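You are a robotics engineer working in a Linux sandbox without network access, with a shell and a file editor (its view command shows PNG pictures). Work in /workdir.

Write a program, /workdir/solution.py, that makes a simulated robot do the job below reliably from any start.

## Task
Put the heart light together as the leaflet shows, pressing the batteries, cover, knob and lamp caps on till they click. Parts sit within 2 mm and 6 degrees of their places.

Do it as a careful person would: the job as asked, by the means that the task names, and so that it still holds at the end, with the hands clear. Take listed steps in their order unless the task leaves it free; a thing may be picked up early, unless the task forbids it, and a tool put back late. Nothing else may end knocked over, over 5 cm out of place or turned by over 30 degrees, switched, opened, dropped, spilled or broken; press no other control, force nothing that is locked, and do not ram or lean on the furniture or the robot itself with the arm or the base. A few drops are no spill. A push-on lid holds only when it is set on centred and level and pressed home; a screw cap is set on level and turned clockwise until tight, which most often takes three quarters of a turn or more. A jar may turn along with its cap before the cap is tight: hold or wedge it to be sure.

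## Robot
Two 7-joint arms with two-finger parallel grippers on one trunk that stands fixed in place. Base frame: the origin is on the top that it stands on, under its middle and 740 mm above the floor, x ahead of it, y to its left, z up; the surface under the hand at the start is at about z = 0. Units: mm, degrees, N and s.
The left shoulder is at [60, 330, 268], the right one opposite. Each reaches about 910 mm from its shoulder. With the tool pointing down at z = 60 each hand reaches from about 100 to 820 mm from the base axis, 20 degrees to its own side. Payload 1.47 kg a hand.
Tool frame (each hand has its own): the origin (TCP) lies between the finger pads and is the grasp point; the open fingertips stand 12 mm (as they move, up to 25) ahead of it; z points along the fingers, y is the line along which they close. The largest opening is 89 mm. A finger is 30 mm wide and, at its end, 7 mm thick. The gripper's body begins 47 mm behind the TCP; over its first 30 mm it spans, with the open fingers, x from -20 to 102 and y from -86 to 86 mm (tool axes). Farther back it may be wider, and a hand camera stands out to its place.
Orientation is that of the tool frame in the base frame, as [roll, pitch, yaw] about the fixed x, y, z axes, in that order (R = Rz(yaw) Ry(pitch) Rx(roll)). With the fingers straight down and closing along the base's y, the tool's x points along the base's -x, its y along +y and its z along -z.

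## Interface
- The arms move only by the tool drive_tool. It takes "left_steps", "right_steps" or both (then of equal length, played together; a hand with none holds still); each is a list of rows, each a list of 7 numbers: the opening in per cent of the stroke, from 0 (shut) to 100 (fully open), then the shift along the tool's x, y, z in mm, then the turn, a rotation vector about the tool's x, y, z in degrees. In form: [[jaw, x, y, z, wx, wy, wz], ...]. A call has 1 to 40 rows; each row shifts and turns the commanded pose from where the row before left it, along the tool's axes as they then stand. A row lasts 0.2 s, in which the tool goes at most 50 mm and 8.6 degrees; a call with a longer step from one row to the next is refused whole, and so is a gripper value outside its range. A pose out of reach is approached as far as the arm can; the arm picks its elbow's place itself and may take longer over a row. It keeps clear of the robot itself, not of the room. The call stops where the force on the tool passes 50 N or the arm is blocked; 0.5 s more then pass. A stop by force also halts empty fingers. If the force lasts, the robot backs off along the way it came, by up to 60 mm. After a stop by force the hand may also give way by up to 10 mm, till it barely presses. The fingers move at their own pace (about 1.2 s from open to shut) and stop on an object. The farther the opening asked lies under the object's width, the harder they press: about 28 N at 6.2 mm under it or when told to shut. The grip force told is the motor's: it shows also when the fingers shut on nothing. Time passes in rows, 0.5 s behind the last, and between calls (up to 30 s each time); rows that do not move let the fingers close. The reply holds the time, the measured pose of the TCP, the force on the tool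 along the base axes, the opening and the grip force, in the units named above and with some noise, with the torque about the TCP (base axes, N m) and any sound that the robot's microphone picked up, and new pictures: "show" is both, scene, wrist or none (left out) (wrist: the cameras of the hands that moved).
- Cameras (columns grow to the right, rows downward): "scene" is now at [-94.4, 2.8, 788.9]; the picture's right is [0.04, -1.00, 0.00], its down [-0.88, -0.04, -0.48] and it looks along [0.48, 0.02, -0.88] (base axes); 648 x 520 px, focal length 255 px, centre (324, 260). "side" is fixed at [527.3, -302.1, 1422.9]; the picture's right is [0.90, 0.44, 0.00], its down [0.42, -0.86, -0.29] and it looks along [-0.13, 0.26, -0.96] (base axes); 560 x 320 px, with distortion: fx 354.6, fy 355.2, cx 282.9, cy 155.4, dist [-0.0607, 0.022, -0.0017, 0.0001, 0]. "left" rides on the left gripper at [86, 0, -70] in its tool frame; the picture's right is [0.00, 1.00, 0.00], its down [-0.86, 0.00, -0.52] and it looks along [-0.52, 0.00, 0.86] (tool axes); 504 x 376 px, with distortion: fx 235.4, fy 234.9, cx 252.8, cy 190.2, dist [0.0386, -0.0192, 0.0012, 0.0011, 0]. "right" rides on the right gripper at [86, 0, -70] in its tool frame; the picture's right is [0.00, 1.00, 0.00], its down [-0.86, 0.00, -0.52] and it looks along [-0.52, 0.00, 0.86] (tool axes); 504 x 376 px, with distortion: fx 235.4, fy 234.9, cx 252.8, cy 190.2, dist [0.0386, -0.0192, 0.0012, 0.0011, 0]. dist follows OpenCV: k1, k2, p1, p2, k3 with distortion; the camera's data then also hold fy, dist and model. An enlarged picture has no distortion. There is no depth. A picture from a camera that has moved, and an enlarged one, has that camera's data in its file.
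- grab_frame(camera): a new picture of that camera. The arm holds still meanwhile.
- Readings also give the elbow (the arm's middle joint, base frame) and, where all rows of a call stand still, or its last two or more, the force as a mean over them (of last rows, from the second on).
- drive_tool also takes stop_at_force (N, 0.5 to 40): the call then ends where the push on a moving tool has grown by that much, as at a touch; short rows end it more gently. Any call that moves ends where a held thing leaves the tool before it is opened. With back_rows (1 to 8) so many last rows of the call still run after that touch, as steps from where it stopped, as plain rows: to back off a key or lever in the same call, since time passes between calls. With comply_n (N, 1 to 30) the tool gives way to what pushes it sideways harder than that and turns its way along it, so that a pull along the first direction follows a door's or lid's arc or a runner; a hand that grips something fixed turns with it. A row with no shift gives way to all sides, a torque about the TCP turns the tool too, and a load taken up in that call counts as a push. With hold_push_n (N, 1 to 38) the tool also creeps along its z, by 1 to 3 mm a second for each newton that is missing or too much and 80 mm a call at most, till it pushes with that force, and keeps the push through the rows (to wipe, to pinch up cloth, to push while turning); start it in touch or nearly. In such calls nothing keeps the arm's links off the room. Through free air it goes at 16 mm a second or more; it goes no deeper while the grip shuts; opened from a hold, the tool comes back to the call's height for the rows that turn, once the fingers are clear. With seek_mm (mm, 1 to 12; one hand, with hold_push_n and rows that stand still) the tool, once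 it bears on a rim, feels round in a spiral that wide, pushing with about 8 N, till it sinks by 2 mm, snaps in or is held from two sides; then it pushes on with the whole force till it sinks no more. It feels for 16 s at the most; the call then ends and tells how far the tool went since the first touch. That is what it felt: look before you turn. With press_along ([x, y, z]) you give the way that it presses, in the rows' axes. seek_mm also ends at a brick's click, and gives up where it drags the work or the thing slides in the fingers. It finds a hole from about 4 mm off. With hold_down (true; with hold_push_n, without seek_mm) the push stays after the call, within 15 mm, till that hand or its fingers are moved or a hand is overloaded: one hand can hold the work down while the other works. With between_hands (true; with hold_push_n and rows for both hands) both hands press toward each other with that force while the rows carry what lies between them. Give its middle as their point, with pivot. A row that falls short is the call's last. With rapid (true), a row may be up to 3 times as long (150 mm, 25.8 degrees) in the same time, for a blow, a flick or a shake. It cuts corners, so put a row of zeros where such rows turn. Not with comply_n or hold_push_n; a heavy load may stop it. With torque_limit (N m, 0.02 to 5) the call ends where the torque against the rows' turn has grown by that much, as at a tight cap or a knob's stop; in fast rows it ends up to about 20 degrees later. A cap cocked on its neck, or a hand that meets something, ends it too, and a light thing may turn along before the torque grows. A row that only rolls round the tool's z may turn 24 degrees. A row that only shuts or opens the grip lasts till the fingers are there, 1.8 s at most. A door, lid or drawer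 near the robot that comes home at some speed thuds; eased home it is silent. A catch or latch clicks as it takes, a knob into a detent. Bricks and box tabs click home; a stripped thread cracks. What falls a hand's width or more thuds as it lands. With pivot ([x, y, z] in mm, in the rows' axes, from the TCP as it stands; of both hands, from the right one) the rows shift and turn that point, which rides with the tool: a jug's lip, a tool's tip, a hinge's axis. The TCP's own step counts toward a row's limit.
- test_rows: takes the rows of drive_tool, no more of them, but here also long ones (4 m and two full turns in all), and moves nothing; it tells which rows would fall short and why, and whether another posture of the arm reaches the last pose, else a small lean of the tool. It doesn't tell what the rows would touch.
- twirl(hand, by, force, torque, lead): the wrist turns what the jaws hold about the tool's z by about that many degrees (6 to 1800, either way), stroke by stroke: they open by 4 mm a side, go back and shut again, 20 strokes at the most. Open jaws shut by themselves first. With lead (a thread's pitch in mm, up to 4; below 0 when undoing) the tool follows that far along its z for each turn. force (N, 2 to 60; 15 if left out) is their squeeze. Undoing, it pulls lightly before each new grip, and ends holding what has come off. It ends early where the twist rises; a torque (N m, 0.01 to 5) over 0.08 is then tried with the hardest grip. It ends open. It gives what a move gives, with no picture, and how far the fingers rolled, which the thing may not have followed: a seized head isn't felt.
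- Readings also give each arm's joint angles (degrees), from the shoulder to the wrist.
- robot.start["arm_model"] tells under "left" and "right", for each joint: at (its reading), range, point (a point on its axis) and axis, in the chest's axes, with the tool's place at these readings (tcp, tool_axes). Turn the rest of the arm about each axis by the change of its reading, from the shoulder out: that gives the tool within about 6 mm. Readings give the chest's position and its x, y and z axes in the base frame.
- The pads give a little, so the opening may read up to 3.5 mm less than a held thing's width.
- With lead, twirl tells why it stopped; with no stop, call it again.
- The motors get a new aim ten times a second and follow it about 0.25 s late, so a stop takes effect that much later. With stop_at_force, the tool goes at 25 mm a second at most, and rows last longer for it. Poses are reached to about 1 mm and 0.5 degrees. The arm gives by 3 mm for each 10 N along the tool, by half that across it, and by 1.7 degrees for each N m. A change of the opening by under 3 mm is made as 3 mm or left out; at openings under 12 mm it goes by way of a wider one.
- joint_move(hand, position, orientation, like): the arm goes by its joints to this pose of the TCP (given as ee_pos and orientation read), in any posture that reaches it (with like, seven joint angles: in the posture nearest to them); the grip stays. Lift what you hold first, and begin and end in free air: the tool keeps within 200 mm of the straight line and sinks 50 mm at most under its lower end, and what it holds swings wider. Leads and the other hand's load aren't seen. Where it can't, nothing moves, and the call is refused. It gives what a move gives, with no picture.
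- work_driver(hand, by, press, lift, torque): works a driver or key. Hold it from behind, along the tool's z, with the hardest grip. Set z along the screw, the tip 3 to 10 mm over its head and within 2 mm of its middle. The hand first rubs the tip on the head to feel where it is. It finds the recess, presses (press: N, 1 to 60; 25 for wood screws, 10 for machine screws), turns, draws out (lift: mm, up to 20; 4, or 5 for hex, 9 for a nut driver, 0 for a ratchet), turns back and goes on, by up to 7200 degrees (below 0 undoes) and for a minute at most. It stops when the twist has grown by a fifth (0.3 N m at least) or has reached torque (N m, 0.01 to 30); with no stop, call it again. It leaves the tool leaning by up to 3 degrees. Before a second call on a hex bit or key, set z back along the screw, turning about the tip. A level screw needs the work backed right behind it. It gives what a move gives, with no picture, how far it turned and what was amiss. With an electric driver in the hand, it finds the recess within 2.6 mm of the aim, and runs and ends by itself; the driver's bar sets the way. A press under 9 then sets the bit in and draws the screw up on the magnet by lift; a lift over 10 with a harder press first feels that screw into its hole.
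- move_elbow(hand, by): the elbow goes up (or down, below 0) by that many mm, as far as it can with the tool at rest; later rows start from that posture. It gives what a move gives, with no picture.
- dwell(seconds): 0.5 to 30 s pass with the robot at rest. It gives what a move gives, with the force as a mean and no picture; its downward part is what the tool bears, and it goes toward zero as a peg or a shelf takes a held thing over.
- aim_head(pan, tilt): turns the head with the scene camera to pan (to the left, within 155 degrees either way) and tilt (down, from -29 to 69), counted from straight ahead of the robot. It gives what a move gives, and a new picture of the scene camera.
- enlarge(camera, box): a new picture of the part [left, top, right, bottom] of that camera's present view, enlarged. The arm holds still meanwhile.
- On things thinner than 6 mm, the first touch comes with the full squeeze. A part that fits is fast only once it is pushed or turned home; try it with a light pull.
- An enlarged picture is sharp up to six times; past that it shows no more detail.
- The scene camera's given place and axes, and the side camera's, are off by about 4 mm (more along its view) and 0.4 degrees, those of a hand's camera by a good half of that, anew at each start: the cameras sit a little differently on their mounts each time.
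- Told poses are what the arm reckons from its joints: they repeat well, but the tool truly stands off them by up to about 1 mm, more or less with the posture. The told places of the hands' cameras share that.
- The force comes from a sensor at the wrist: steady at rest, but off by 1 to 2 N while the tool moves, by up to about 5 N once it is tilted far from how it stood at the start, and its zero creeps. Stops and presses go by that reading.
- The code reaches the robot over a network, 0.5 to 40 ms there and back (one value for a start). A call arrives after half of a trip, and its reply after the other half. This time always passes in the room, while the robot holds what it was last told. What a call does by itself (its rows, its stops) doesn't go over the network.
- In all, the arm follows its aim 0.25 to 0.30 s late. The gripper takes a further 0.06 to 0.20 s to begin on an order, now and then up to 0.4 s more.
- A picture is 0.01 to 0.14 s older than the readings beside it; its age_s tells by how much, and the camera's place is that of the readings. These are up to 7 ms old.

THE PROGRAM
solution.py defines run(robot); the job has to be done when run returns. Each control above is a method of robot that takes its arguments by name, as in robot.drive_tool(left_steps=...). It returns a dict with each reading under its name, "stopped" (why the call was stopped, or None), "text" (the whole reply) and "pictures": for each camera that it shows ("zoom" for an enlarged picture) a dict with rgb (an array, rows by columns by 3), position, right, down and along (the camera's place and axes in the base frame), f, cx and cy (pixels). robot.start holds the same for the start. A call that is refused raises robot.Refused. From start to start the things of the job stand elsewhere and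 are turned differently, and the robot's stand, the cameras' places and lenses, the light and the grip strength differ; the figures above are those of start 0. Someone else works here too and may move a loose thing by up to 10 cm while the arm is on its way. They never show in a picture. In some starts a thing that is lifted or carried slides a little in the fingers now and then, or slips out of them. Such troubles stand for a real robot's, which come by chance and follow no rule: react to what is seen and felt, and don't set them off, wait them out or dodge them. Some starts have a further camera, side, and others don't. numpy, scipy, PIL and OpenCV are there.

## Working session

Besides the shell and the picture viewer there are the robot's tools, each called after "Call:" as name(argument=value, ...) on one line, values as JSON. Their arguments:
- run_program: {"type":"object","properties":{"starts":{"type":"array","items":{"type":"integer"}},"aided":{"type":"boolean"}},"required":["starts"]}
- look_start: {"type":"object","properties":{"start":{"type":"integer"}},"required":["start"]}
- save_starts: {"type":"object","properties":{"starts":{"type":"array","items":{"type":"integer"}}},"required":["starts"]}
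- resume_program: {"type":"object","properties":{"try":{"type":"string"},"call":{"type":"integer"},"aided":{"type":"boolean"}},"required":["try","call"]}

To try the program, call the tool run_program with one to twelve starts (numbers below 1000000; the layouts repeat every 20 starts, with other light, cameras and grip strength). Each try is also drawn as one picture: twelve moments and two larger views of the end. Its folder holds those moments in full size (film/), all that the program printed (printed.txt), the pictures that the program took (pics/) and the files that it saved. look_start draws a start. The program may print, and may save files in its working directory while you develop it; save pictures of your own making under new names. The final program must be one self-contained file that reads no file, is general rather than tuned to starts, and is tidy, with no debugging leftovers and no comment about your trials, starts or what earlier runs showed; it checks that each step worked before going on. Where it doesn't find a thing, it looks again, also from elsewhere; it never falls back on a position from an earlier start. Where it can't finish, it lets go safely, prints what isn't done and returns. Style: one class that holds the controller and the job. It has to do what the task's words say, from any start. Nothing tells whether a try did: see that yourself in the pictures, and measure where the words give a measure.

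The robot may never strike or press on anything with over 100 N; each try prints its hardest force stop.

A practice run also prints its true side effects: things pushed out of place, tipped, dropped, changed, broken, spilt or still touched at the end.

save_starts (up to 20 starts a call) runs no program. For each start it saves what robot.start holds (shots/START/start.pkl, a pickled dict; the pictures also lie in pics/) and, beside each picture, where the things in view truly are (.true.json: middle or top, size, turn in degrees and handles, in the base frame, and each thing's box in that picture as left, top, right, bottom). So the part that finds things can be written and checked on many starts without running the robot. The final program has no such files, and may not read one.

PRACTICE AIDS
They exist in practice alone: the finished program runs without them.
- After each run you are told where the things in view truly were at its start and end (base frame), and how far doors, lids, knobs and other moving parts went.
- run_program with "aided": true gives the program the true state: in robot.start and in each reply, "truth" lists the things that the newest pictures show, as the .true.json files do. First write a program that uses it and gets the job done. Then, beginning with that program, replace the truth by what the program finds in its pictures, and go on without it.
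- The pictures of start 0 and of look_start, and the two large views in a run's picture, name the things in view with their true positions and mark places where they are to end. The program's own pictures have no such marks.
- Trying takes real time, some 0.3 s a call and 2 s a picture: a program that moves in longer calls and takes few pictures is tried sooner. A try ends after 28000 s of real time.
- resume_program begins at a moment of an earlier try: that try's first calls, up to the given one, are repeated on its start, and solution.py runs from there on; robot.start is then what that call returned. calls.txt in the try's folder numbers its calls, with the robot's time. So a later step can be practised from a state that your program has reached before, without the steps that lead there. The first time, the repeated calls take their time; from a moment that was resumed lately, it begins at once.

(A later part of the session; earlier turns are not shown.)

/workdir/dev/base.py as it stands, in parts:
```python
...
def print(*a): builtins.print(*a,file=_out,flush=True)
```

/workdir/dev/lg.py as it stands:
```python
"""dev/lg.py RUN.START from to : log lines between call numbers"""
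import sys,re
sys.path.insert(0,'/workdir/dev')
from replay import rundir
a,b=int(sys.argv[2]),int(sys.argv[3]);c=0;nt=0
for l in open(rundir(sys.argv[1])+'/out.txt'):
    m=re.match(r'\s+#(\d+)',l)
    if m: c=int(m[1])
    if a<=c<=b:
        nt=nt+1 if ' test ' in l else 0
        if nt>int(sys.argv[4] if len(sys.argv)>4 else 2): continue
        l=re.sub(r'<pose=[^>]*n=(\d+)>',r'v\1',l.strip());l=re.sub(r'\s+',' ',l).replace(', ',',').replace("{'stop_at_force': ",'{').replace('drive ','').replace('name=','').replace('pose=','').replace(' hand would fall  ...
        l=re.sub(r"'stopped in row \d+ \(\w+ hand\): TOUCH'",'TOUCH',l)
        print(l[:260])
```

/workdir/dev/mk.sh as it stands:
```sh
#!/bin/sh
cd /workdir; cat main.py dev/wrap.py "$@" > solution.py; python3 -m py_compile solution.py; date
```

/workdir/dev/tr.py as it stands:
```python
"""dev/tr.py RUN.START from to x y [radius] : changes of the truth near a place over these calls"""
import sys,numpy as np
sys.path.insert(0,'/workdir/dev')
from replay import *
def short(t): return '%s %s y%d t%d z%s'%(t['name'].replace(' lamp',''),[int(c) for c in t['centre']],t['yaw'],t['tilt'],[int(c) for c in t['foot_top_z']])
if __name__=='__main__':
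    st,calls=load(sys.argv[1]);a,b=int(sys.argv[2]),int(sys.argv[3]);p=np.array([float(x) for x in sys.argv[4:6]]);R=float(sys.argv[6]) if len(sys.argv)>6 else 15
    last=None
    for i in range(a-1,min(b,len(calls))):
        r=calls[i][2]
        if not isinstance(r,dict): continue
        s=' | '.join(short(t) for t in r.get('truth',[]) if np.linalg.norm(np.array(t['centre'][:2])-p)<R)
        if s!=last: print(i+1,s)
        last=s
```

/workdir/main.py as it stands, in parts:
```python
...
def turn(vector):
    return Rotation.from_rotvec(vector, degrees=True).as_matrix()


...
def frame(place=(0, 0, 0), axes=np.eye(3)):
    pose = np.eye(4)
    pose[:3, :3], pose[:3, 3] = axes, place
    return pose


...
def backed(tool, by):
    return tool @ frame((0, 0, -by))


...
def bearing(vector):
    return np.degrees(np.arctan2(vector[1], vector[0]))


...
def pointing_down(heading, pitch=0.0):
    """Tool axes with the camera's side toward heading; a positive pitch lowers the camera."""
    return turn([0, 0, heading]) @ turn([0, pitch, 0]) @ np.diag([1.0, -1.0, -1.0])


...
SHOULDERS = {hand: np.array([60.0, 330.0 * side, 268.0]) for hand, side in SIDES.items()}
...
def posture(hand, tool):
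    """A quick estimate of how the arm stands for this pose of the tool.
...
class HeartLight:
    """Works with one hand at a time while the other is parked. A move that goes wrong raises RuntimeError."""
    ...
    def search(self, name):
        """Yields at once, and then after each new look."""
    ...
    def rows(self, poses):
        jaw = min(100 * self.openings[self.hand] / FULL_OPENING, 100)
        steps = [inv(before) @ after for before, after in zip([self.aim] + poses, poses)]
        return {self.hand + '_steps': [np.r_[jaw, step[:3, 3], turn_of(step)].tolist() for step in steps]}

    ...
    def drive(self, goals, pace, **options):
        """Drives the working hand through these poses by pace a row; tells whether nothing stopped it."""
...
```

View /workdir/v/a.png

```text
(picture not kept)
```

```bash
cd /workdir && grep -E "^ \* pick <name=yellow" runs/012_start6/out.txt | cut -c1-120; grep -o "yellow([0-9]*,-[0-9]*)" runs/017_start26/out.txt | uniq | sort | uniq -c | head -20; grep -n -m1 -o "yellow(14[0-9],-3[78][0-9])" runs/017_start26/out.txt; python3 dev/lg.py 17.26 1006 1007 60 | cut -c1-330; cat dev/x_press.py | head -30
cat > dev/x_reach.py <<'EOF'
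def _job(robot):
    J=HeartLight(robot);J.hand='right';J.openings['right']=30
    c=np.array([141,-378.8,10.3]);rad=bearing(c-SHOULDERS['right'])
    J.drive([frame(c+(0,0,0),pointing_down(rad,34))@frame((0,0,-90))],20)
    for pitch in (18,26,34,42,-35,-45,-55):
      for dh in ((-60,-40,-20,0,20,40,60) if pitch>0 else (120,140,160,-160,-140,-120)):
        o=[]
        for shift in (0,6,11):
            t=frame(c,pointing_down(rad+dh,pitch))@frame((-shift,0,-21))
            t2=frame(c,pointing_down(rad+dh,pitch))@frame((shift,0,-21))
            for tt in ([t,t2] if shift else [t]):
                mid=frame(c+(0,0,40),turn([0,0,rad])@turn([0,40,0])@turn([0,0,dh/2])@np.diag([1.,-1,-1]))@frame((0,0,-90))
                tx=robot.test_rows(**J.rows([mid,backed(tt,60),tt]))['text']
                import re
                m=re.search(r'\(row (\d+): ([^;]*); short by ([\d.]+) mm and ([\d.]+)',tx)
                o.append('ok' if 'fall short' not in tx else '%s:%s:%d/%d%s'%(m[1],m[2][-4:],float(m[3]),float(m[4]),'*'*('another posture' in tx)))
        s=posture('right',t)
        print(pitch,dh,'strain %d'%s.strain,s.possible,' '.join(o))
EOF
sh dev/mk.sh dev/x_reach.py
```

```text
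      1 yellow(138,-378)
      1 yellow(138,-379)
      1 yellow(139,-378)
      9 yellow(139,-380)
      4 yellow(140,-378)
      2 yellow(140,-380)
      1 yellow(141,-377)
      1 yellow(141,-380)
      1 yellow(142,-379)
      3 yellow(145,-383)
      1 yellow(169,-19)
      1 yellow(170,-575)
      4 yellow(171,-575)
      1 yellow(172,-573)
      1 yellow(174,-575)
      1 yellow(212,-315)
      1 yellow(215,-317)
      1 yellow(216,-312)
      7 yellow(216,-313)
      1 yellow(217,-312)
148:yellow(140,-380)
#1006 test right: row 13 (row 13: the arm would meet the robot's body; short by 40.0 mm and 0.0 degrees; another posture of the arm reaches the last pose)
def _job(robot):
    h='right'
    def go(d,n=1,**k):
        R=Rotation.from_euler('xyz',go.r[h+'_orientation'],degrees=True).as_matrix()
        v=R.T@np.array(d,float)/n
        go.r=r=robot.drive_tool(**{h+'_steps':[[0,*v,0,0,0]]*n+[[0]*7]*4},**k)
        print(np.round(d,1),r[h+'_ee_pos'],r[h+'_orientation'],r[h+'_ft_force'],r.get('heard'),r['stopped'])
        return r
    go.r=robot.start
    go((0,0,-5),3)
    go((0,0,-13),6)
    for i in range(6):
        go((-1.6,-1.2,0),1)
    for i in range(3):
        go((-1.6,-1.2,-3),1)
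    go((14.4,10.8,30),8)
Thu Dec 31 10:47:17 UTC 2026
```

Call:
resume_program(try="017_start26", call=1004, aided=true)

```text
start 26: the program ran to its end; ended at 1197 s after 234 calls; force stops 0; side effects: none; picture: runs/018_start26/film.png
truly, at the start (base frame, mm): lamp board middle [345.0, -27.0, 21.0], turned -174.0 degrees; red card heart middle [369.0, 235.0, 17.0], turned -90.0 degrees; silver card heart middle [368.0, -275.0, 17.0], turned -90.0 degrees; orange battery middle [343.0, 415.0, 11.0], turned 156.0 degrees; orange battery middle [238.0, 465.0, 5.0], turned -48.0 degrees; pink battery cover middle [295.0, -427.0, 21.0], turned -90.0 degrees; black knob middle [394.0, -451.0, 14.0], turned -60.0 degrees; red lamp cap middle [229.0, 180.0, 16.0], turned 174.0 degrees; red lamp cap middle [231.0, -451.0, 16.0], turned -76.0 degrees; white lamp cap middle [237.0, -216.0, 16.0], turned -49.0 degrees; white lamp cap middle [215.0, -370.0, 16.0], turned -90.0 degrees; white lamp cap middle [214.0, 347.0, 16.0], turned -111.0 degrees; white lamp cap middle [185.0, 270.0, 16.0], turned 40.0 degrees; yellow lamp cap middle [258.0, 407.0, 16.0], turned -62.0 degrees; yellow lamp cap middle [215.0, -315.0, 16.0], turned -90.0 degrees; yellow lamp cap middle [37.0, 201.0, 10.0], turned -48.0 degrees
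truly, at the end (base frame, mm): lamp board middle [345.0, -27.0, 21.0], turned -174.0 degrees; red card heart middle [346.0, -26.0, 25.0], turned -174.0 degrees; silver card heart middle [344.0, -26.0, 30.0], turned -174.0 degrees; orange battery middle [347.0, -46.0, 31.0], turned -174.0 degrees; pink battery cover middle [346.0, -33.0, 37.0], turned 6.0 degrees; black knob middle [249.0, 41.0, 33.0], turned 21.0 degrees; red lamp cap middle [337.0, 50.0, 43.0], turned 154.0 degrees; red lamp cap middle [351.0, -77.0, 43.0], turned 25.0 degrees; white lamp cap middle [305.0, 7.0, 43.0], turned 10.0 degrees; white lamp cap middle [273.0, -88.0, 43.0], turned -89.0 degrees; white lamp cap middle [430.0, -70.0, 43.0], turned 120.0 degrees; white lamp cap middle [377.0, 15.0, 43.0], turned 41.0 degrees; yellow lamp cap middle [417.0, -21.0, 43.0], turned -30.0 degrees; yellow lamp cap middle [274.0, -37.0, 43.0], turned -92.0 degrees; yellow lamp cap middle [314.0, -107.0, 43.0], turned 52.0 degrees; yellow lamp cap middle [141.0, -379.0, 10.0], turned -122.0 degrees
y:4/3 3:body:34/0 2:body:9/5 ok
18 60 strain 54 False 2:body:10/7 2:body:12/8 2:body:4/2 2:body:15/10 3:body:50/0
26 -60 strain 53 True 3:body:45/0 3:body:58/0 3:body:33/0 2:body:4/3 ok
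26 -40 strain 38 True 3:body:26/0 3:body:39/0 ok 3:body:49/0 ok
26 -20 strain 30 True ok 3:body:24/0 ok 3:body:34/0 ok
26 0 strain 26 True ok ok ok 3:body:29/0 ok
26 20 strain 26 True ok 3:body:34/0 ok 3:body:44/0 ok
26 40 strain 28 True 3:body:46/0 3:body:50/0 ok 3:body:60/0 ok
26 60 strain 37 True 2:body:4/2 2:body:6/4 3:body:48/0 2:body:9/6 3:body:38/0
34 -60 strain 29 True 3:body:34/0 3:body:43/0 ok 3:body:50/0 ok
34 -40 strain 16 True ok 3:body:29/0 ok 3:body:36/0 ok
34 -20 strain 15 True ok ok ok 3:body:24/0 ok
34 0 strain 14 True ok ok ok 3:body:20/0 ok
34 20 strain 14 True ok 3:body:24/0 ok 3:body:31/0 ok
34 40 strain 15 True 3:body:28/0 3:body:36/0 ok 3:body:44/0 ok
34 60 strain 23 True 3:body:45/0 3:body:54/0 3:body:39/0 3:body:60/0 ok
42 -60 strain 17 True 3:body:26/0 3:body:34/0 ok 3:body:39/0 ok
42 -40 strain 17 True ok 3:body:23/0 ok 3:body:28/0 ok
42 -20 strain 16 True ok ok ok 3:body:18/0 ok
42 0 strain 16 True ok ok ok 3:body:14/0 ok
42 20 strain 16 True ok 3:body:18/0 ok 3:body:24/0 ok
42 40 strain 16 True 3:body:23/0* 3:body:29/0 ok 3:body:34/0 ok
42 60 strain 16 True 3:body:36/0 3:body:43/0 3:body:30/0 3:body:49/0 ok
-35 120 strain 23 True 3:body:33/0 ok 3:body:41/0 ok 3:body:49/0
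-35 140 strain 25 True 3:body:20/0 3:body:13/0 3:body:29/0 3:body:5/0 3:body:35/0
-35 160 strain 27 True 3:body:19/0 3:body:10/0 3:body:26/0 ok 3:body:30/0
-35 -160 strain 31 False 3:body:26/0 3:body:24/0 3:body:28/0 3:body:20/0 3:body:31/0
-35 -140 strain 34 False 3:body:40/0 3:body:20/0 3:body:44/0 3:body:4/0 3:body:45/0
-35 -120 strain 36 False 3:body:49/0 3:body:38/0 3:body:59/0 3:body:8/0 3:body:60/0
-45 120 strain 26 True 3:body:25/0 ok 3:body:31/0 ok 3:body:36/0
-45 140 strain 27 True ok ok 3:body:20/0 ok 3:body:25/0
-45 160 strain 29 True ok ok ok ok 3:body:15/0
-45 -160 strain 33 False ok ok 3:body:16/0* ok 3:body:21/0
-45 -140 strain 36 False ok ok 3:body:26/0 ok 3:body:31/0
-45 -120 strain 38 False 3:body:34/0 ok 3:body:40/0 ok 3:body:45/0
-55 120 strain 28 True ok ok 3:body:24/0 ok 3:body:28/0
-55 140 strain 30 True ok ok 3:body:14/0 ok 3:body:18/0
-55 160 strain 31 True ok ok ok ok 3:body:10/0
-55 -160 strain 35 False ok ok ok ok 3:body:15/0
-55 -140 strain 37 False ok ok 3:body:20/0 ok 3:body:24/0
-55 -120 strain 40 False 3:body:28/0 ok 3:body:31/0 ok 3:body:35/0
```

```bash
cd /workdir && for a in "17.21 393 397" "17.21 410 412" "17.21 425 427" "17.21 440 442" "17.21 455 460" "17.26 712 716" "17.29 150 156" "17.39 33 45"; do echo "== $a"; python3 dev/lg.py $a 0 | grep -E "^(#|\* (choose|measure_part))" | sed -E 's/\* choose_grasp.*-> /choose /; s/\* measure_part.*-> /meas /' | cut -c1-170; done; python3 dev/tr.py 17.39 30 50 321 412 40 | cut -c1-150;  python3 dev/tr.py 17.29 140 160 310 -513 60 | cut -c1-150
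```

```text
== 17.21 393 397
#393 534.2 r [235.7,-429.9,75.0] [-180.0,0.0,-11.6] F [0.0,0.0,-0.2] w 36.8 0.2 q [-39,-45,15,180,15,45,-27]
meas <[ 234.93 -430.12 15.18] h0.0 t0.0 score=0.98>
choose <tool=[ 234.93 -430.12 34.98] h-11.6 t180.0 direct=True cost=1.17 hand=right>
#396 535.6 r {6} [234.8,-429.9,60.9] [-180.0,0.0,-11.5] F [-0.2,-0.1,-0.1] w 36.8 0.0 q [-39,-41,15,181,15,40,-27]
#397 538.4 r {5} [235.0,-430.1,50.7] [-180.0,0.0,-11.6] F [-0.3,0.0,-0.1] w 36.8 0.1 q [-43,-38,23,181,23,37,-32]
== 17.21 410 412
#411 548.2 r {6} [235.1,-430.2,60.9] [-179.9,0.0,33.5] F [-0.1,0.0,-0.3] w 36.8 0.0 q [-37,-40,13,181,13,39,-71]
#412 551.0 r {5} [235.5,-430.1,51.6] [-179.9,0.0,33.5] F [-0.3,0.1,-0.2] w 36.8 0.2 q [-43,-38,23,181,24,37,-77]
== 17.21 425 427
#426 561.1 r {6} [234.5,-429.7,60.3] [179.8,0.1,-56.5] F [-0.4,-0.1,-0.5] w 36.8 0.1 q [-44,-41,23,180,23,41,12]
#427 563.8 r {5} [234.9,-430.1,55.0] [179.9,0.0,-56.5] F [-0.4,-0.1,0.1] w 36.8 0.2 q [-43,-39,24,180,24,39,12]
== 17.21 440 442
#441 576.0 r {6} [234.5,-430.9,60.6] [-179.9,0.0,-11.6] F [-0.3,-0.1,-0.4] w 36.8 0.0 q [-40,-41,17,181,17,40,-29]
#442 578.7 r {5} [234.8,-429.8,55.6] [-179.9,-0.1,-11.6] F [-0.3,-0.1,-0.1] w 36.8 0.2 q [-43,-40,23,181,24,39,-32]
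== 17.21 455 460
#456 589.1 r {6} [235.0,-430.6,60.3] [-179.8,-0.2,78.2] F [-0.2,0.0,-0.3] w 36.8 0.0 q [-20,-40,-15,180,-15,39,-98]
#457 591.8 r {5} [235.1,-430.5,35.6] [-179.9,0.2,78.4] F [-0.3,0.0,-0.2] w 36.8 0.1 q [-10,-33,-32,181,-33,32,-87]
#458 593.5 r [235.1,-430.5,35.6] [-179.9,0.2,78.4] F [-0.2,-0.1,0.1] w 20.6 28.4 q [-10,-33,-32,181,-33,32,-87]
#459 594.9 r {6} [234.8,-430.1,44.6] [-179.9,0.2,78.5] F [-0.2,-0.1,-0.2] w 20.6 27.7 q [-10,-37,-31,180,-32,36,-88]
#460 596.0 r [234.4,-430.1,75.9] [-180.0,0.2,78.5] F [-0.4,-0.2,-0.3] w 20.6 28.0 q [-10,-48,-29,179,-29,48,-89]
== 17.26 712 716
choose <tool=[ 155.47 -371.21 28.82] h-165.2 t124.8 direct=False cost=141.08 hand=left>
#714 911.3 l [182.3,-356.2,51.6] [-171.5,-54.9,-165.1] F [0.8,-0.4,-0.7] w 36.6 0.0 q [-100,-65,151,62,84,83,-129]
#715 912.5 l {6} [177.1,-361.3,45.4] [-171.3,-54.4,-165.2] F [0.8,-0.6,-0.4] w 36.6 0.1 q [-99,-66,151,61,84,82,-129]
#716 915.5 l {5} [176.9,-361.2,45.4] [-171.3,-54.4,-165.2] F [0.9,-0.3,-0.2] w 36.6 0.0 q [-99,-66,151,61,84,82,-129]
== 17.29 150 156
#151 214.9 r [311.3,-500.3,76.7] [-179.7,-2.7,-75.6] F [0.1,0.4,-0.1] w 32.4 0.1 q [-162,27,123,161,-39,39,71]
meas <[ 312.82 -505.98 5.6 ] h104.6 t3.7 score=0.60>
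choose <tool=[ 311.83 -503.86 48.05] h-75.4 t176.3 direct=True cost=1.44 hand=right>
#154 217.0 r {6} [311.1,-502.0,74.1] [-179.3,-3.6,-75.5] F [0.2,-0.1,0.0] w 32.4 0.1 q [-162,27,122,161,-42,38,72]
#155 219.9 r {5} [312.0,-503.7,51.6] [-179.4,-3.6,-75.4] F [-0.4,0.1,1.2] w 32.4 0.1 q [-155,22,113,161,-45,32,74] [TOUCH]
#156 220.8 r [312.0,-502.3,71.6] [-179.2,-3.7,-75.4] F [0.0,0.0,-0.1] w 32.4 0.0 q [-158,28,118,161,-45,39,74]
== 17.39 33 45
#35 63.1 l [408.3,377.2,73.7] [179.8,-4.8,130.8] F [0.0,0.2,0.0] w 25.9 0.0 q [-147,5,141,150,-12,37,134]
meas <[403.88 381.93 9.75] h132.9 t2.4 score=0.94>
choose <tool=[403.65 382.17 33.38] h-47.1 t179.1 direct=True cost=1.17 hand=left>
#38 69.4 l [403.8,382.8,73.3] [179.9,-0.9,-47.3] F [-0.1,-0.2,0.0] w 25.9 0.1 q [-123,15,111,152,-24,35,-38]
meas <[404.06 381.9 10.09] h-47.3 t2.3 score=0.91>
choose <tool=[404.17 381.77 33.23] h-47.3 t179.6 direct=True cost=1.17 hand=left>
#41 70.8 l {6} [404.7,382.3,59.7] [-179.9,0.3,-47.2] F [0.0,0.1,-0.3] w 25.9 0.0 q [-118,11,107,152,-20,32,-40]
#42 73.6 l {5} [404.2,381.9,32.8] [-179.9,0.3,-47.2] F [0.0,0.1,-0.2] w 25.9 0.1 q [-113,-5,106,153,12,25,-64]
#43 75.3 l [404.2,381.9,32.8] [-179.9,0.3,-47.2] F [0.0,0.2,-0.2] w 0.0 21.6 q [-113,-5,106,153,12,25,-64]
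#44 77.1 l [404.2,381.9,32.8] [-179.9,0.3,-47.2] F [0.1,0.1,-0.3] w 26.9 0.0 q [-113,-5,106,153,12,25,-64]
#45 78.5 l [404.3,381.5,71.2] [-180.0,0.3,-47.3] F [-0.1,0.3,-0.3] w 26.9 0.1 q [-120,15,109,152,-25,36,-36]
30 orange battery [321, 412, 11] y54 t0 z[6, 17]
41 orange battery [320, 413, 11] y54 t9 z[5, 17]
140 pink battery cover [310, -513, 21] y15 t0 z[6, 36]
```

```bash
cd /workdir; ls; wc -l main.py; sed -n 1,330p main.py
```

```text
__pycache__
dev
e_tmp.py
main.py
pics
runs
shots
solution.py
start0
v
1416 main.py
"""Puts the heart light together as its leaflet shows.

Parts are found by colour, measured by fitting their outlines to enlarged hand camera pictures,
measured again in the fingers right above their seats, set in by touch and pressed till they click.
Lengths are in mm, angles in degrees, forces in N; a pose is a 4 x 4 matrix.
"""
import heapq
from functools import lru_cache
from itertools import product
from types import SimpleNamespace as Record

import cv2
import numpy as np
from numpy.linalg import inv, norm
from scipy.ndimage import distance_transform_edt, gaussian_filter1d, maximum_filter1d
from scipy.optimize import least_squares
from scipy.spatial.transform import Rotation


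# ---------------------------------------------------------------- geometry

def turn(vector):
    return Rotation.from_rotvec(vector, degrees=True).as_matrix()


def turn_of(matrix):
    return Rotation.from_matrix(matrix[:3, :3]).as_rotvec(degrees=True)


def frame(place=(0, 0, 0), axes=np.eye(3)):
    pose = np.eye(4)
    pose[:3, :3], pose[:3, 3] = axes, place
    return pose


def spin(angle):
    return frame(axes=turn([0, 0, angle]))


def raised(pose, by):
    return frame((0, 0, by)) @ pose


def backed(tool, by):
    return tool @ frame((0, 0, -by))


def carry(pose, points):
    return np.asarray(points, float) @ pose[:3, :3].T + pose[:3, 3]


def unit(vectors):
    return vectors / np.maximum(norm(vectors, axis=-1, keepdims=True), 1e-9)


def wrap(angle):
    return (angle + 180) % 360 - 180


def bearing(vector):
    return np.degrees(np.arctan2(vector[1], vector[0]))


def angle_between(a, b):
    return np.degrees(np.arctan2(norm(np.cross(a, b)), np.dot(a, b)))


def tilt(pose):
    return angle_between(pose[:3, 2], UP)


def distance(a, b):
    return norm(a[:3, 3] - b[:3, 3])


def twist(a, b):
    return norm(turn_of(inv(a) @ b))


def likeness(a, b):
    """1 for poses that are turned alike, falling to about a third at 20 degrees."""
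    return np.exp(8 * (np.sum(a[:3, :3] * b[:3, :3]) - 3))


def on_table(pose):
    return frame((*pose[:2, 3], 0)) @ spin(bearing(pose[:3, 0]))


def between(a, b, share):
    return frame(a[:3, 3] + share * (b[:3, 3] - a[:3, 3]), a[:3, :3] @ turn(share * turn_of(inv(a) @ b)))


def axes_from(z, near_x):
    """Axes with that z, and x as near to near_x as can be."""
    y = unit(np.cross(z, np.asarray(near_x) + (1e-4, 2e-4, 3e-4)))
    return np.c_[np.cross(y, z), y, z]


def pointing_down(heading, pitch=0.0):
    """Tool axes with the camera's side toward heading; a positive pitch lowers the camera."""
    return turn([0, 0, heading]) @ turn([0, pitch, 0]) @ np.diag([1.0, -1.0, -1.0])


def lathe(profile, at=(0, 0), sides=24):
    """Corners of a round body from its (radius, height) pairs."""
    a = np.arange(sides) * 2 * np.pi / sides
    return np.vstack([np.c_[at[0] + r * np.cos(a), at[1] + r * np.sin(a), np.full(sides, z)] for r, z in profile])


def lattice(xs, ys, zs):
    return np.array([[x, y, z] for x in xs for y in ys for z in zs], float)


def scaled(body, factor):
    return body.mean(0) + factor * (body - body.mean(0))


def rounded_block(xs, ys, zs, radius):
    corners = lattice(xs, ys, zs)
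    outward = np.sign(corners - corners.mean(0))
    return np.vstack([corners + radius * outward * (way - 1) for way in unit(lattice((0, 1), (0, 1), (0, 1))[1:])])


def heart_line(offset):
    """The line that runs by offset outside the row of lamps, anticlockwise from the tip."""
    tip = np.radians(np.linspace(-90, -42, 3))
    start = offset * np.c_[np.cos(tip), np.sin(tip)] if offset > 0 else np.array([[0, -offset / 0.669]])
    end = np.degrees(np.arccos(-39.8 / (43.7 + offset))) if offset > 0 else 155
    arc = np.radians(np.linspace(-42, end, 20))
    lobe = (39.8, 31.6) + (43.6 + offset) * np.c_[np.cos(arc), np.sin(arc)]
    half = np.vstack([start + (0, -77.7), lobe] + ([(-0.4 * offset, 49.6 + 0.95 * offset)] if offset < 0 else []))
    whole = np.vstack([half, half[:0:-1] * (-1, 1)])
    return np.c_[whole, np.zeros(len(whole))]


# ---------------------------------------------------------------- the kit
# The board's x points to the knob's side and its y to the heart's lobes; z = 0 is its underside.

def feature(colour, shapes, solid=True):
    """Something with an outline to look for: convex bodies, or flat loops with the material on their left."""
    return Record(colour=colour, shapes=shapes, solid=solid)


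def hold(place, heading, width, roll=0, cost=0.0, swivels=True):
    """A way to hold a part: the pads close along its y. If it swivels, the fingers may come at any angle."""
    pose = frame(place, turn([0, 0, heading]) @ turn([roll, 0, 0]))
    return Record(pose=pose, width=width, cost=cost, swivels=swivels)


def small_part(form, colour, bodies, holds, **sizes):
    corners = np.vstack(bodies)
    return Record(form=form, colour=colour, bodies=bodies, outline=feature(colour, bodies), holds=holds,
                  foot=-corners[:, 2].min(), top=corners[:, 2].max(), radius=norm(corners, axis=1).max(), **sizes)


def round_part(colour, profile, waist, width):
    body = lathe(profile)
    holds = [hold((0, 0, waist), heading, width) for heading in range(0, 360, 15)]
    holds += [hold((0, 0, 0), 0, np.ptp(body[:, 2]), roll, cost=40) for roll in (90, -90)]
    return small_part('round', colour, [body], holds, depths=(4, 1.5), entry=10, caught=5, release=0)


def battery():
    """Its nub is at +x."""
    body = lathe([(4.75, -21.55), (5.2, -21.05), (5.2, 21.05), (4.75, 21.55)])[:, [2, 0, 1]]
    holds = [hold((0, 0, 0), heading, 10.5, roll, abs(roll)) for heading in (0, 180) for roll in (0, 9, -9, 16, -16)]
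    return small_part('battery', 'orange', [body], holds, depths=(3, 1.8), entry=10, caught=7.5, release=5)


def battery_cover():
    box = np.vstack([lattice((-x, x), (-y, y), (-10, 9)) for x, y in ((29.3, 24.5), (27.5, 26.3))])
    handle = lathe([(8, 9), (8, 18.5), (6.5, 20)])
    holds = [hold((0, 0, 15), heading, 16, swivels=False) for heading in range(0, 360, 15)]
    holds += [hold((0, 0, 0), heading, 58.6 if heading % 180 else 52.6, cost=30) for heading in range(0, 360, 90)]
    return small_part('cover', 'pink', [box, handle], holds, depths=(4,), entry=14, caught=6, release=0)


def card_heart(colour, width):
    holes = [lathe([(4.9, 0)], lamp, 8)[::-1] for lamp in LAMPS]
    outline = feature(colour, [heart_line(width / 2), heart_line(-width / 2)[::-1]] + holes, solid=False)
    discs = [lathe([(width / 2, -5), (width / 2, 0)], point, 12) for point in heart_line(0)[::2]]
    holds = [hold((side * x, y, 0), heading - side * 42, width, cost=-0.1 * y, swivels=False)
             for x, y in ((60.9, -10), (42, -31), (20, -55.5)) for side in (1, -1) for heading in (90, 270)]
    return Record(form='heart', colour=colour, bodies=[np.vstack(pair) for pair in zip(discs, discs[1:] + discs)],
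                  outline=outline, holds=holds, foot=5, top=0, radius=95 + width / 2,
                  depths=(6, 3.5), entry=20, caught=11, release=3)


UP = np.array([0.0, 0.0, 1.0])
MAT_TOP, BOARD_TOP, CLOTH_TOP = 6.0, 22.0, 70.0
HALF_OF_LAMPS = [(35.8, -37.94, 'white'), (71.6, 1.8, 'yellow'), (78.54, 51.55, 'white'), (39.77, 75.41, 'yellow')]
LAMPS = {(0, -77.7): 'red', (0, 49.57): 'red', **{(s * x, y): c for s in (1, -1) for x, y, c in HALF_OF_LAMPS}}
BULBS = [lathe([(4, 22), (4, 37), (2.9, 40), (1.4, 42)], lamp, 12) for lamp in LAMPS]
SLAB = rounded_block((-115, 115), (-105, 105), (0, BOARD_TOP), 4.5)
HOLDER = [rounded_block((-26, 26), (-17.3, 28.7), (22, 25), 0.6),
          rounded_block((-26, -23), (-17.3, 28.7), (24, 35), 0.7),
          rounded_block((23, 26), (-17.3, 28.7), (24, 35), 0.7)]
SHAFT = [lathe([(8.05, 24)], sides=6)[:, [1, 0, 2]] + (88, -77.8, 0), lathe([(3, 24), (3, 32), (1.8, 34)], (88, -77.8))]
CAP_PROFILE = [(10.4, -10), (10.4, 1), (9.3, 5.3), (6.4, 8.6), (2.5, 10)]
LEAFLET = np.vstack([lattice((-6, 150), (-220, 220), (0,)), lattice((135, 150), (-220, 220), (280,))])

# depths: how far the fingertips reach past the place that they hold, at best and at least. The other three are
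# heights above the part's seat: where it first meets the board's fittings (entry), where it can no longer fall
# off (caught), and the lowest that the fingers can bring it (release).
KINDS = {'battery': battery(), 'red heart': card_heart('red', 34), 'silver heart': card_heart('white', 24),
         'cover': battery_cover(), 'knob': round_part('black', [(10.85, -8), (10.85, 4), (9.35, 8)], 0, 22),
         **{colour + ' cap': round_part(colour, CAP_PROFILE, -2, 21) for colour in ('red', 'white', 'yellow')}}

# The leaflet's steps in their order: each part with its seat on the board.
STEPS = [('battery', (-0.4, 18.7, 30.6)), ('battery', (-0.4, -7.3, 30.6)),
         ('red heart', (0, 0, 27)), ('silver heart', (0, 0, 32)), ('cover', (0, 5.7, 32)), ('knob', (88, -77.8, 32.7))]
STEPS += [(colour + ' cap', (*lamp, 42.7))
          for colour in ('red', 'white', 'yellow') for lamp in LAMPS if LAMPS[lamp] == colour]


def bodies_of(name, pose):
    return [carry(pose, body) for body in KINDS[name].bodies]


def lowest(name, pose):
    return np.vstack(bodies_of(name, pose))[:, 2].min()


def settled(name, pose, up=UP):
    """The same part, turned about its axis of symmetry till its y is level."""
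    form = KINDS[name].form
    if form == 'round':
        return frame(pose[:3, 3], axes_from(pose[:3, 2], up))
    if form == 'battery':
        return frame(pose[:3, 3], axes_from(unit(up - pose[:3, 0] * (up @ pose[:3, 0])), pose[:3, 0]))
    return pose


def ways_to_lie(name):
    """Turns from which to start when it isn't known how a part stands."""
    form = KINDS[name].form
    angles = []
    if form == 'round':
        angles = [(0, 0, 0), (0, 180, 0), *product([0], [22], range(0, 360, 90))]
        angles += product([0], [95], range(0, 360, 30))
    if form == 'cover':
        angles = [(0, 0, heading) for heading in range(0, 180, 15)]
        angles += [(*side, heading) for side in ((90, 0), (0, 90)) for heading in range(0, 360, 20)]
    return [frame(axes=Rotation.from_euler('xyz', triple, degrees=True).as_matrix()) for triple in angles]


# ---------------------------------------------------------------- the robot's shape

SIDES = {'left': 1, 'right': -1}
SHOULDERS = {hand: np.array([60.0, 330.0 * side, 268.0]) for hand, side in SIDES.items()}
COLUMNS = np.array([(60, 330), (60, -330), (0, 0)], float)  # the arms' bases and the head's mast
FULL_OPENING = 88.8
PARKING = (40, 380, 350)  # an idle hand's swing outward, distance from its shoulder and height


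def fingertip(opening):
    """How far the fingertips stand ahead of the TCP."""
    return np.sqrt(55 ** 2 - ((opening - 18) / 2) ** 2) - 30


def finger_bodies(opening):
    """Convex bodies that hold all that the hand camera sees of the fingers."""
    tip, pad = fingertip(opening), opening / 2
    one = [lattice((-15.5, 15.5), (pad + 0.2, pad + 7.5), (tip - 42, tip + 2)),
           lattice((-10, 10), (pad + 5, pad + 14.5), (tip - 42, tip - 5)),
           np.vstack([lattice((-20, 20), (pad - 1, pad + 19), (tip - 37,)),
                      lattice((-20, 20), (min(pad - 1, 12), pad + 55), (tip - 66,))])]
    return one + [body * (1, -1, 1) for body in one]


@lru_cache
def hand_points(*openings):
    """Points on the hand's skin as it passes through these openings."""
    half = [lattice((-30, 0, 30), (0, 25, 52), (-47,)), lattice((-38, 0, 38), (0, 52), (-110, -170)),
            lattice((-62,), (0, 20), (-80, -120)), lathe([(48, -240)], sides=8)]
    half += [lattice((x,), (0, 16), (z,)) for x, z in ((75, -75), (86, -68), (98, -61), (105, -73), (112, -85))]
    for opening in openings:
        tip, pad = fingertip(opening), opening / 2
        half += [lattice(np.linspace(-15, 15, 9), pad + np.array([0.5, 3.7, 7]), (tip,)),
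                 lattice((-15, 15), (pad, pad + 7), tip - np.array([5, 10, 20, 35])),
                 lattice((-9, -3, 3, 9), (pad + 10, pad + 13.5), (tip - 6,))]
        half += [lattice((-14, 0, 14), (pad + out,), (tip - back,)) for out, back in ((18, 38), (30, 52), (44, 66))]
    points = np.vstack(half)
    return np.vstack([points, points * (1, -1, 1)])


def posture(hand, tool):
    """A quick estimate of how the arm stands for this pose of the tool.

    The wrist's angle is the camera's heading counted from the way the forearm points; its stop lies at 180.
    """
    along = tool[:3, 2]
    lean = unit(np.cross(along, UP)) * angle_between(along, -UP)
    flange = tool[:3, 3] - 247 * along - SHOULDERS[hand]
    stretch = norm(flange - 76 * unit(flange - along * (flange @ along)))
    forearm = bearing(flange) - 20 * SIDES[hand]
    wrist = wrap(bearing(turn(-lean) @ tool[:3, 0]) - forearm)
    others = [column - SHOULDERS[hand][:2] for column in COLUMNS if column[1] != SHOULDERS[hand][1]]
    crowding = 240 - norm(flange[:2] - others, axis=1).min()
    strain = 0.3 * norm(lean) + 0.03 * abs(wrist) + 0.3 * max(abs(wrist) - 125, 0) + 0.5 * max(crowding, 0)
    strain += 0.02 * abs(stretch - 380) + 0.2 * max(stretch - 570, 0) + (0.4 + abs(wrist) / 150) * max(160 - stretch, 0)
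    return Record(lean=lean, heading=forearm + wrist, strain=strain, possible=100 < stretch < 635 and abs(wrist) < 160)


def lookout(hand, outward, radius, height):
    """The hand upright with a straight wrist, and the arm swung outward by that angle."""
    swing = spin(SIDES[hand] * outward)
    return frame((*SHOULDERS[hand][:2], height)) @ swing @ frame((radius, 0, 0), pointing_down(0))


def clearance(heights, pose, points):
    placed = carry(pose, points)
    return (placed[:, 2] - heights[map_cells(placed)]).min()


def tightness(roomy, bare, pose, points):
    """What it costs to bring the hand this near to things, given their heights with and without a margin."""
    if clearance(roomy, pose, points) > 0.5:
        return 0.0
    gap = clearance(bare, pose, points)
    return 45 + 25 * max(0.3 - gap, 0) if gap > -2.5 else np.inf


def grasps_of(part):
    """For each way that the hand can face a part: its pose centred on it, and the grasps like that with their costs.

    A grasp is direct if the fingers run along the part's axis, as they must to seat it.
    """
    kind = KINDS[part.name]
    for way in kind.holds:
```

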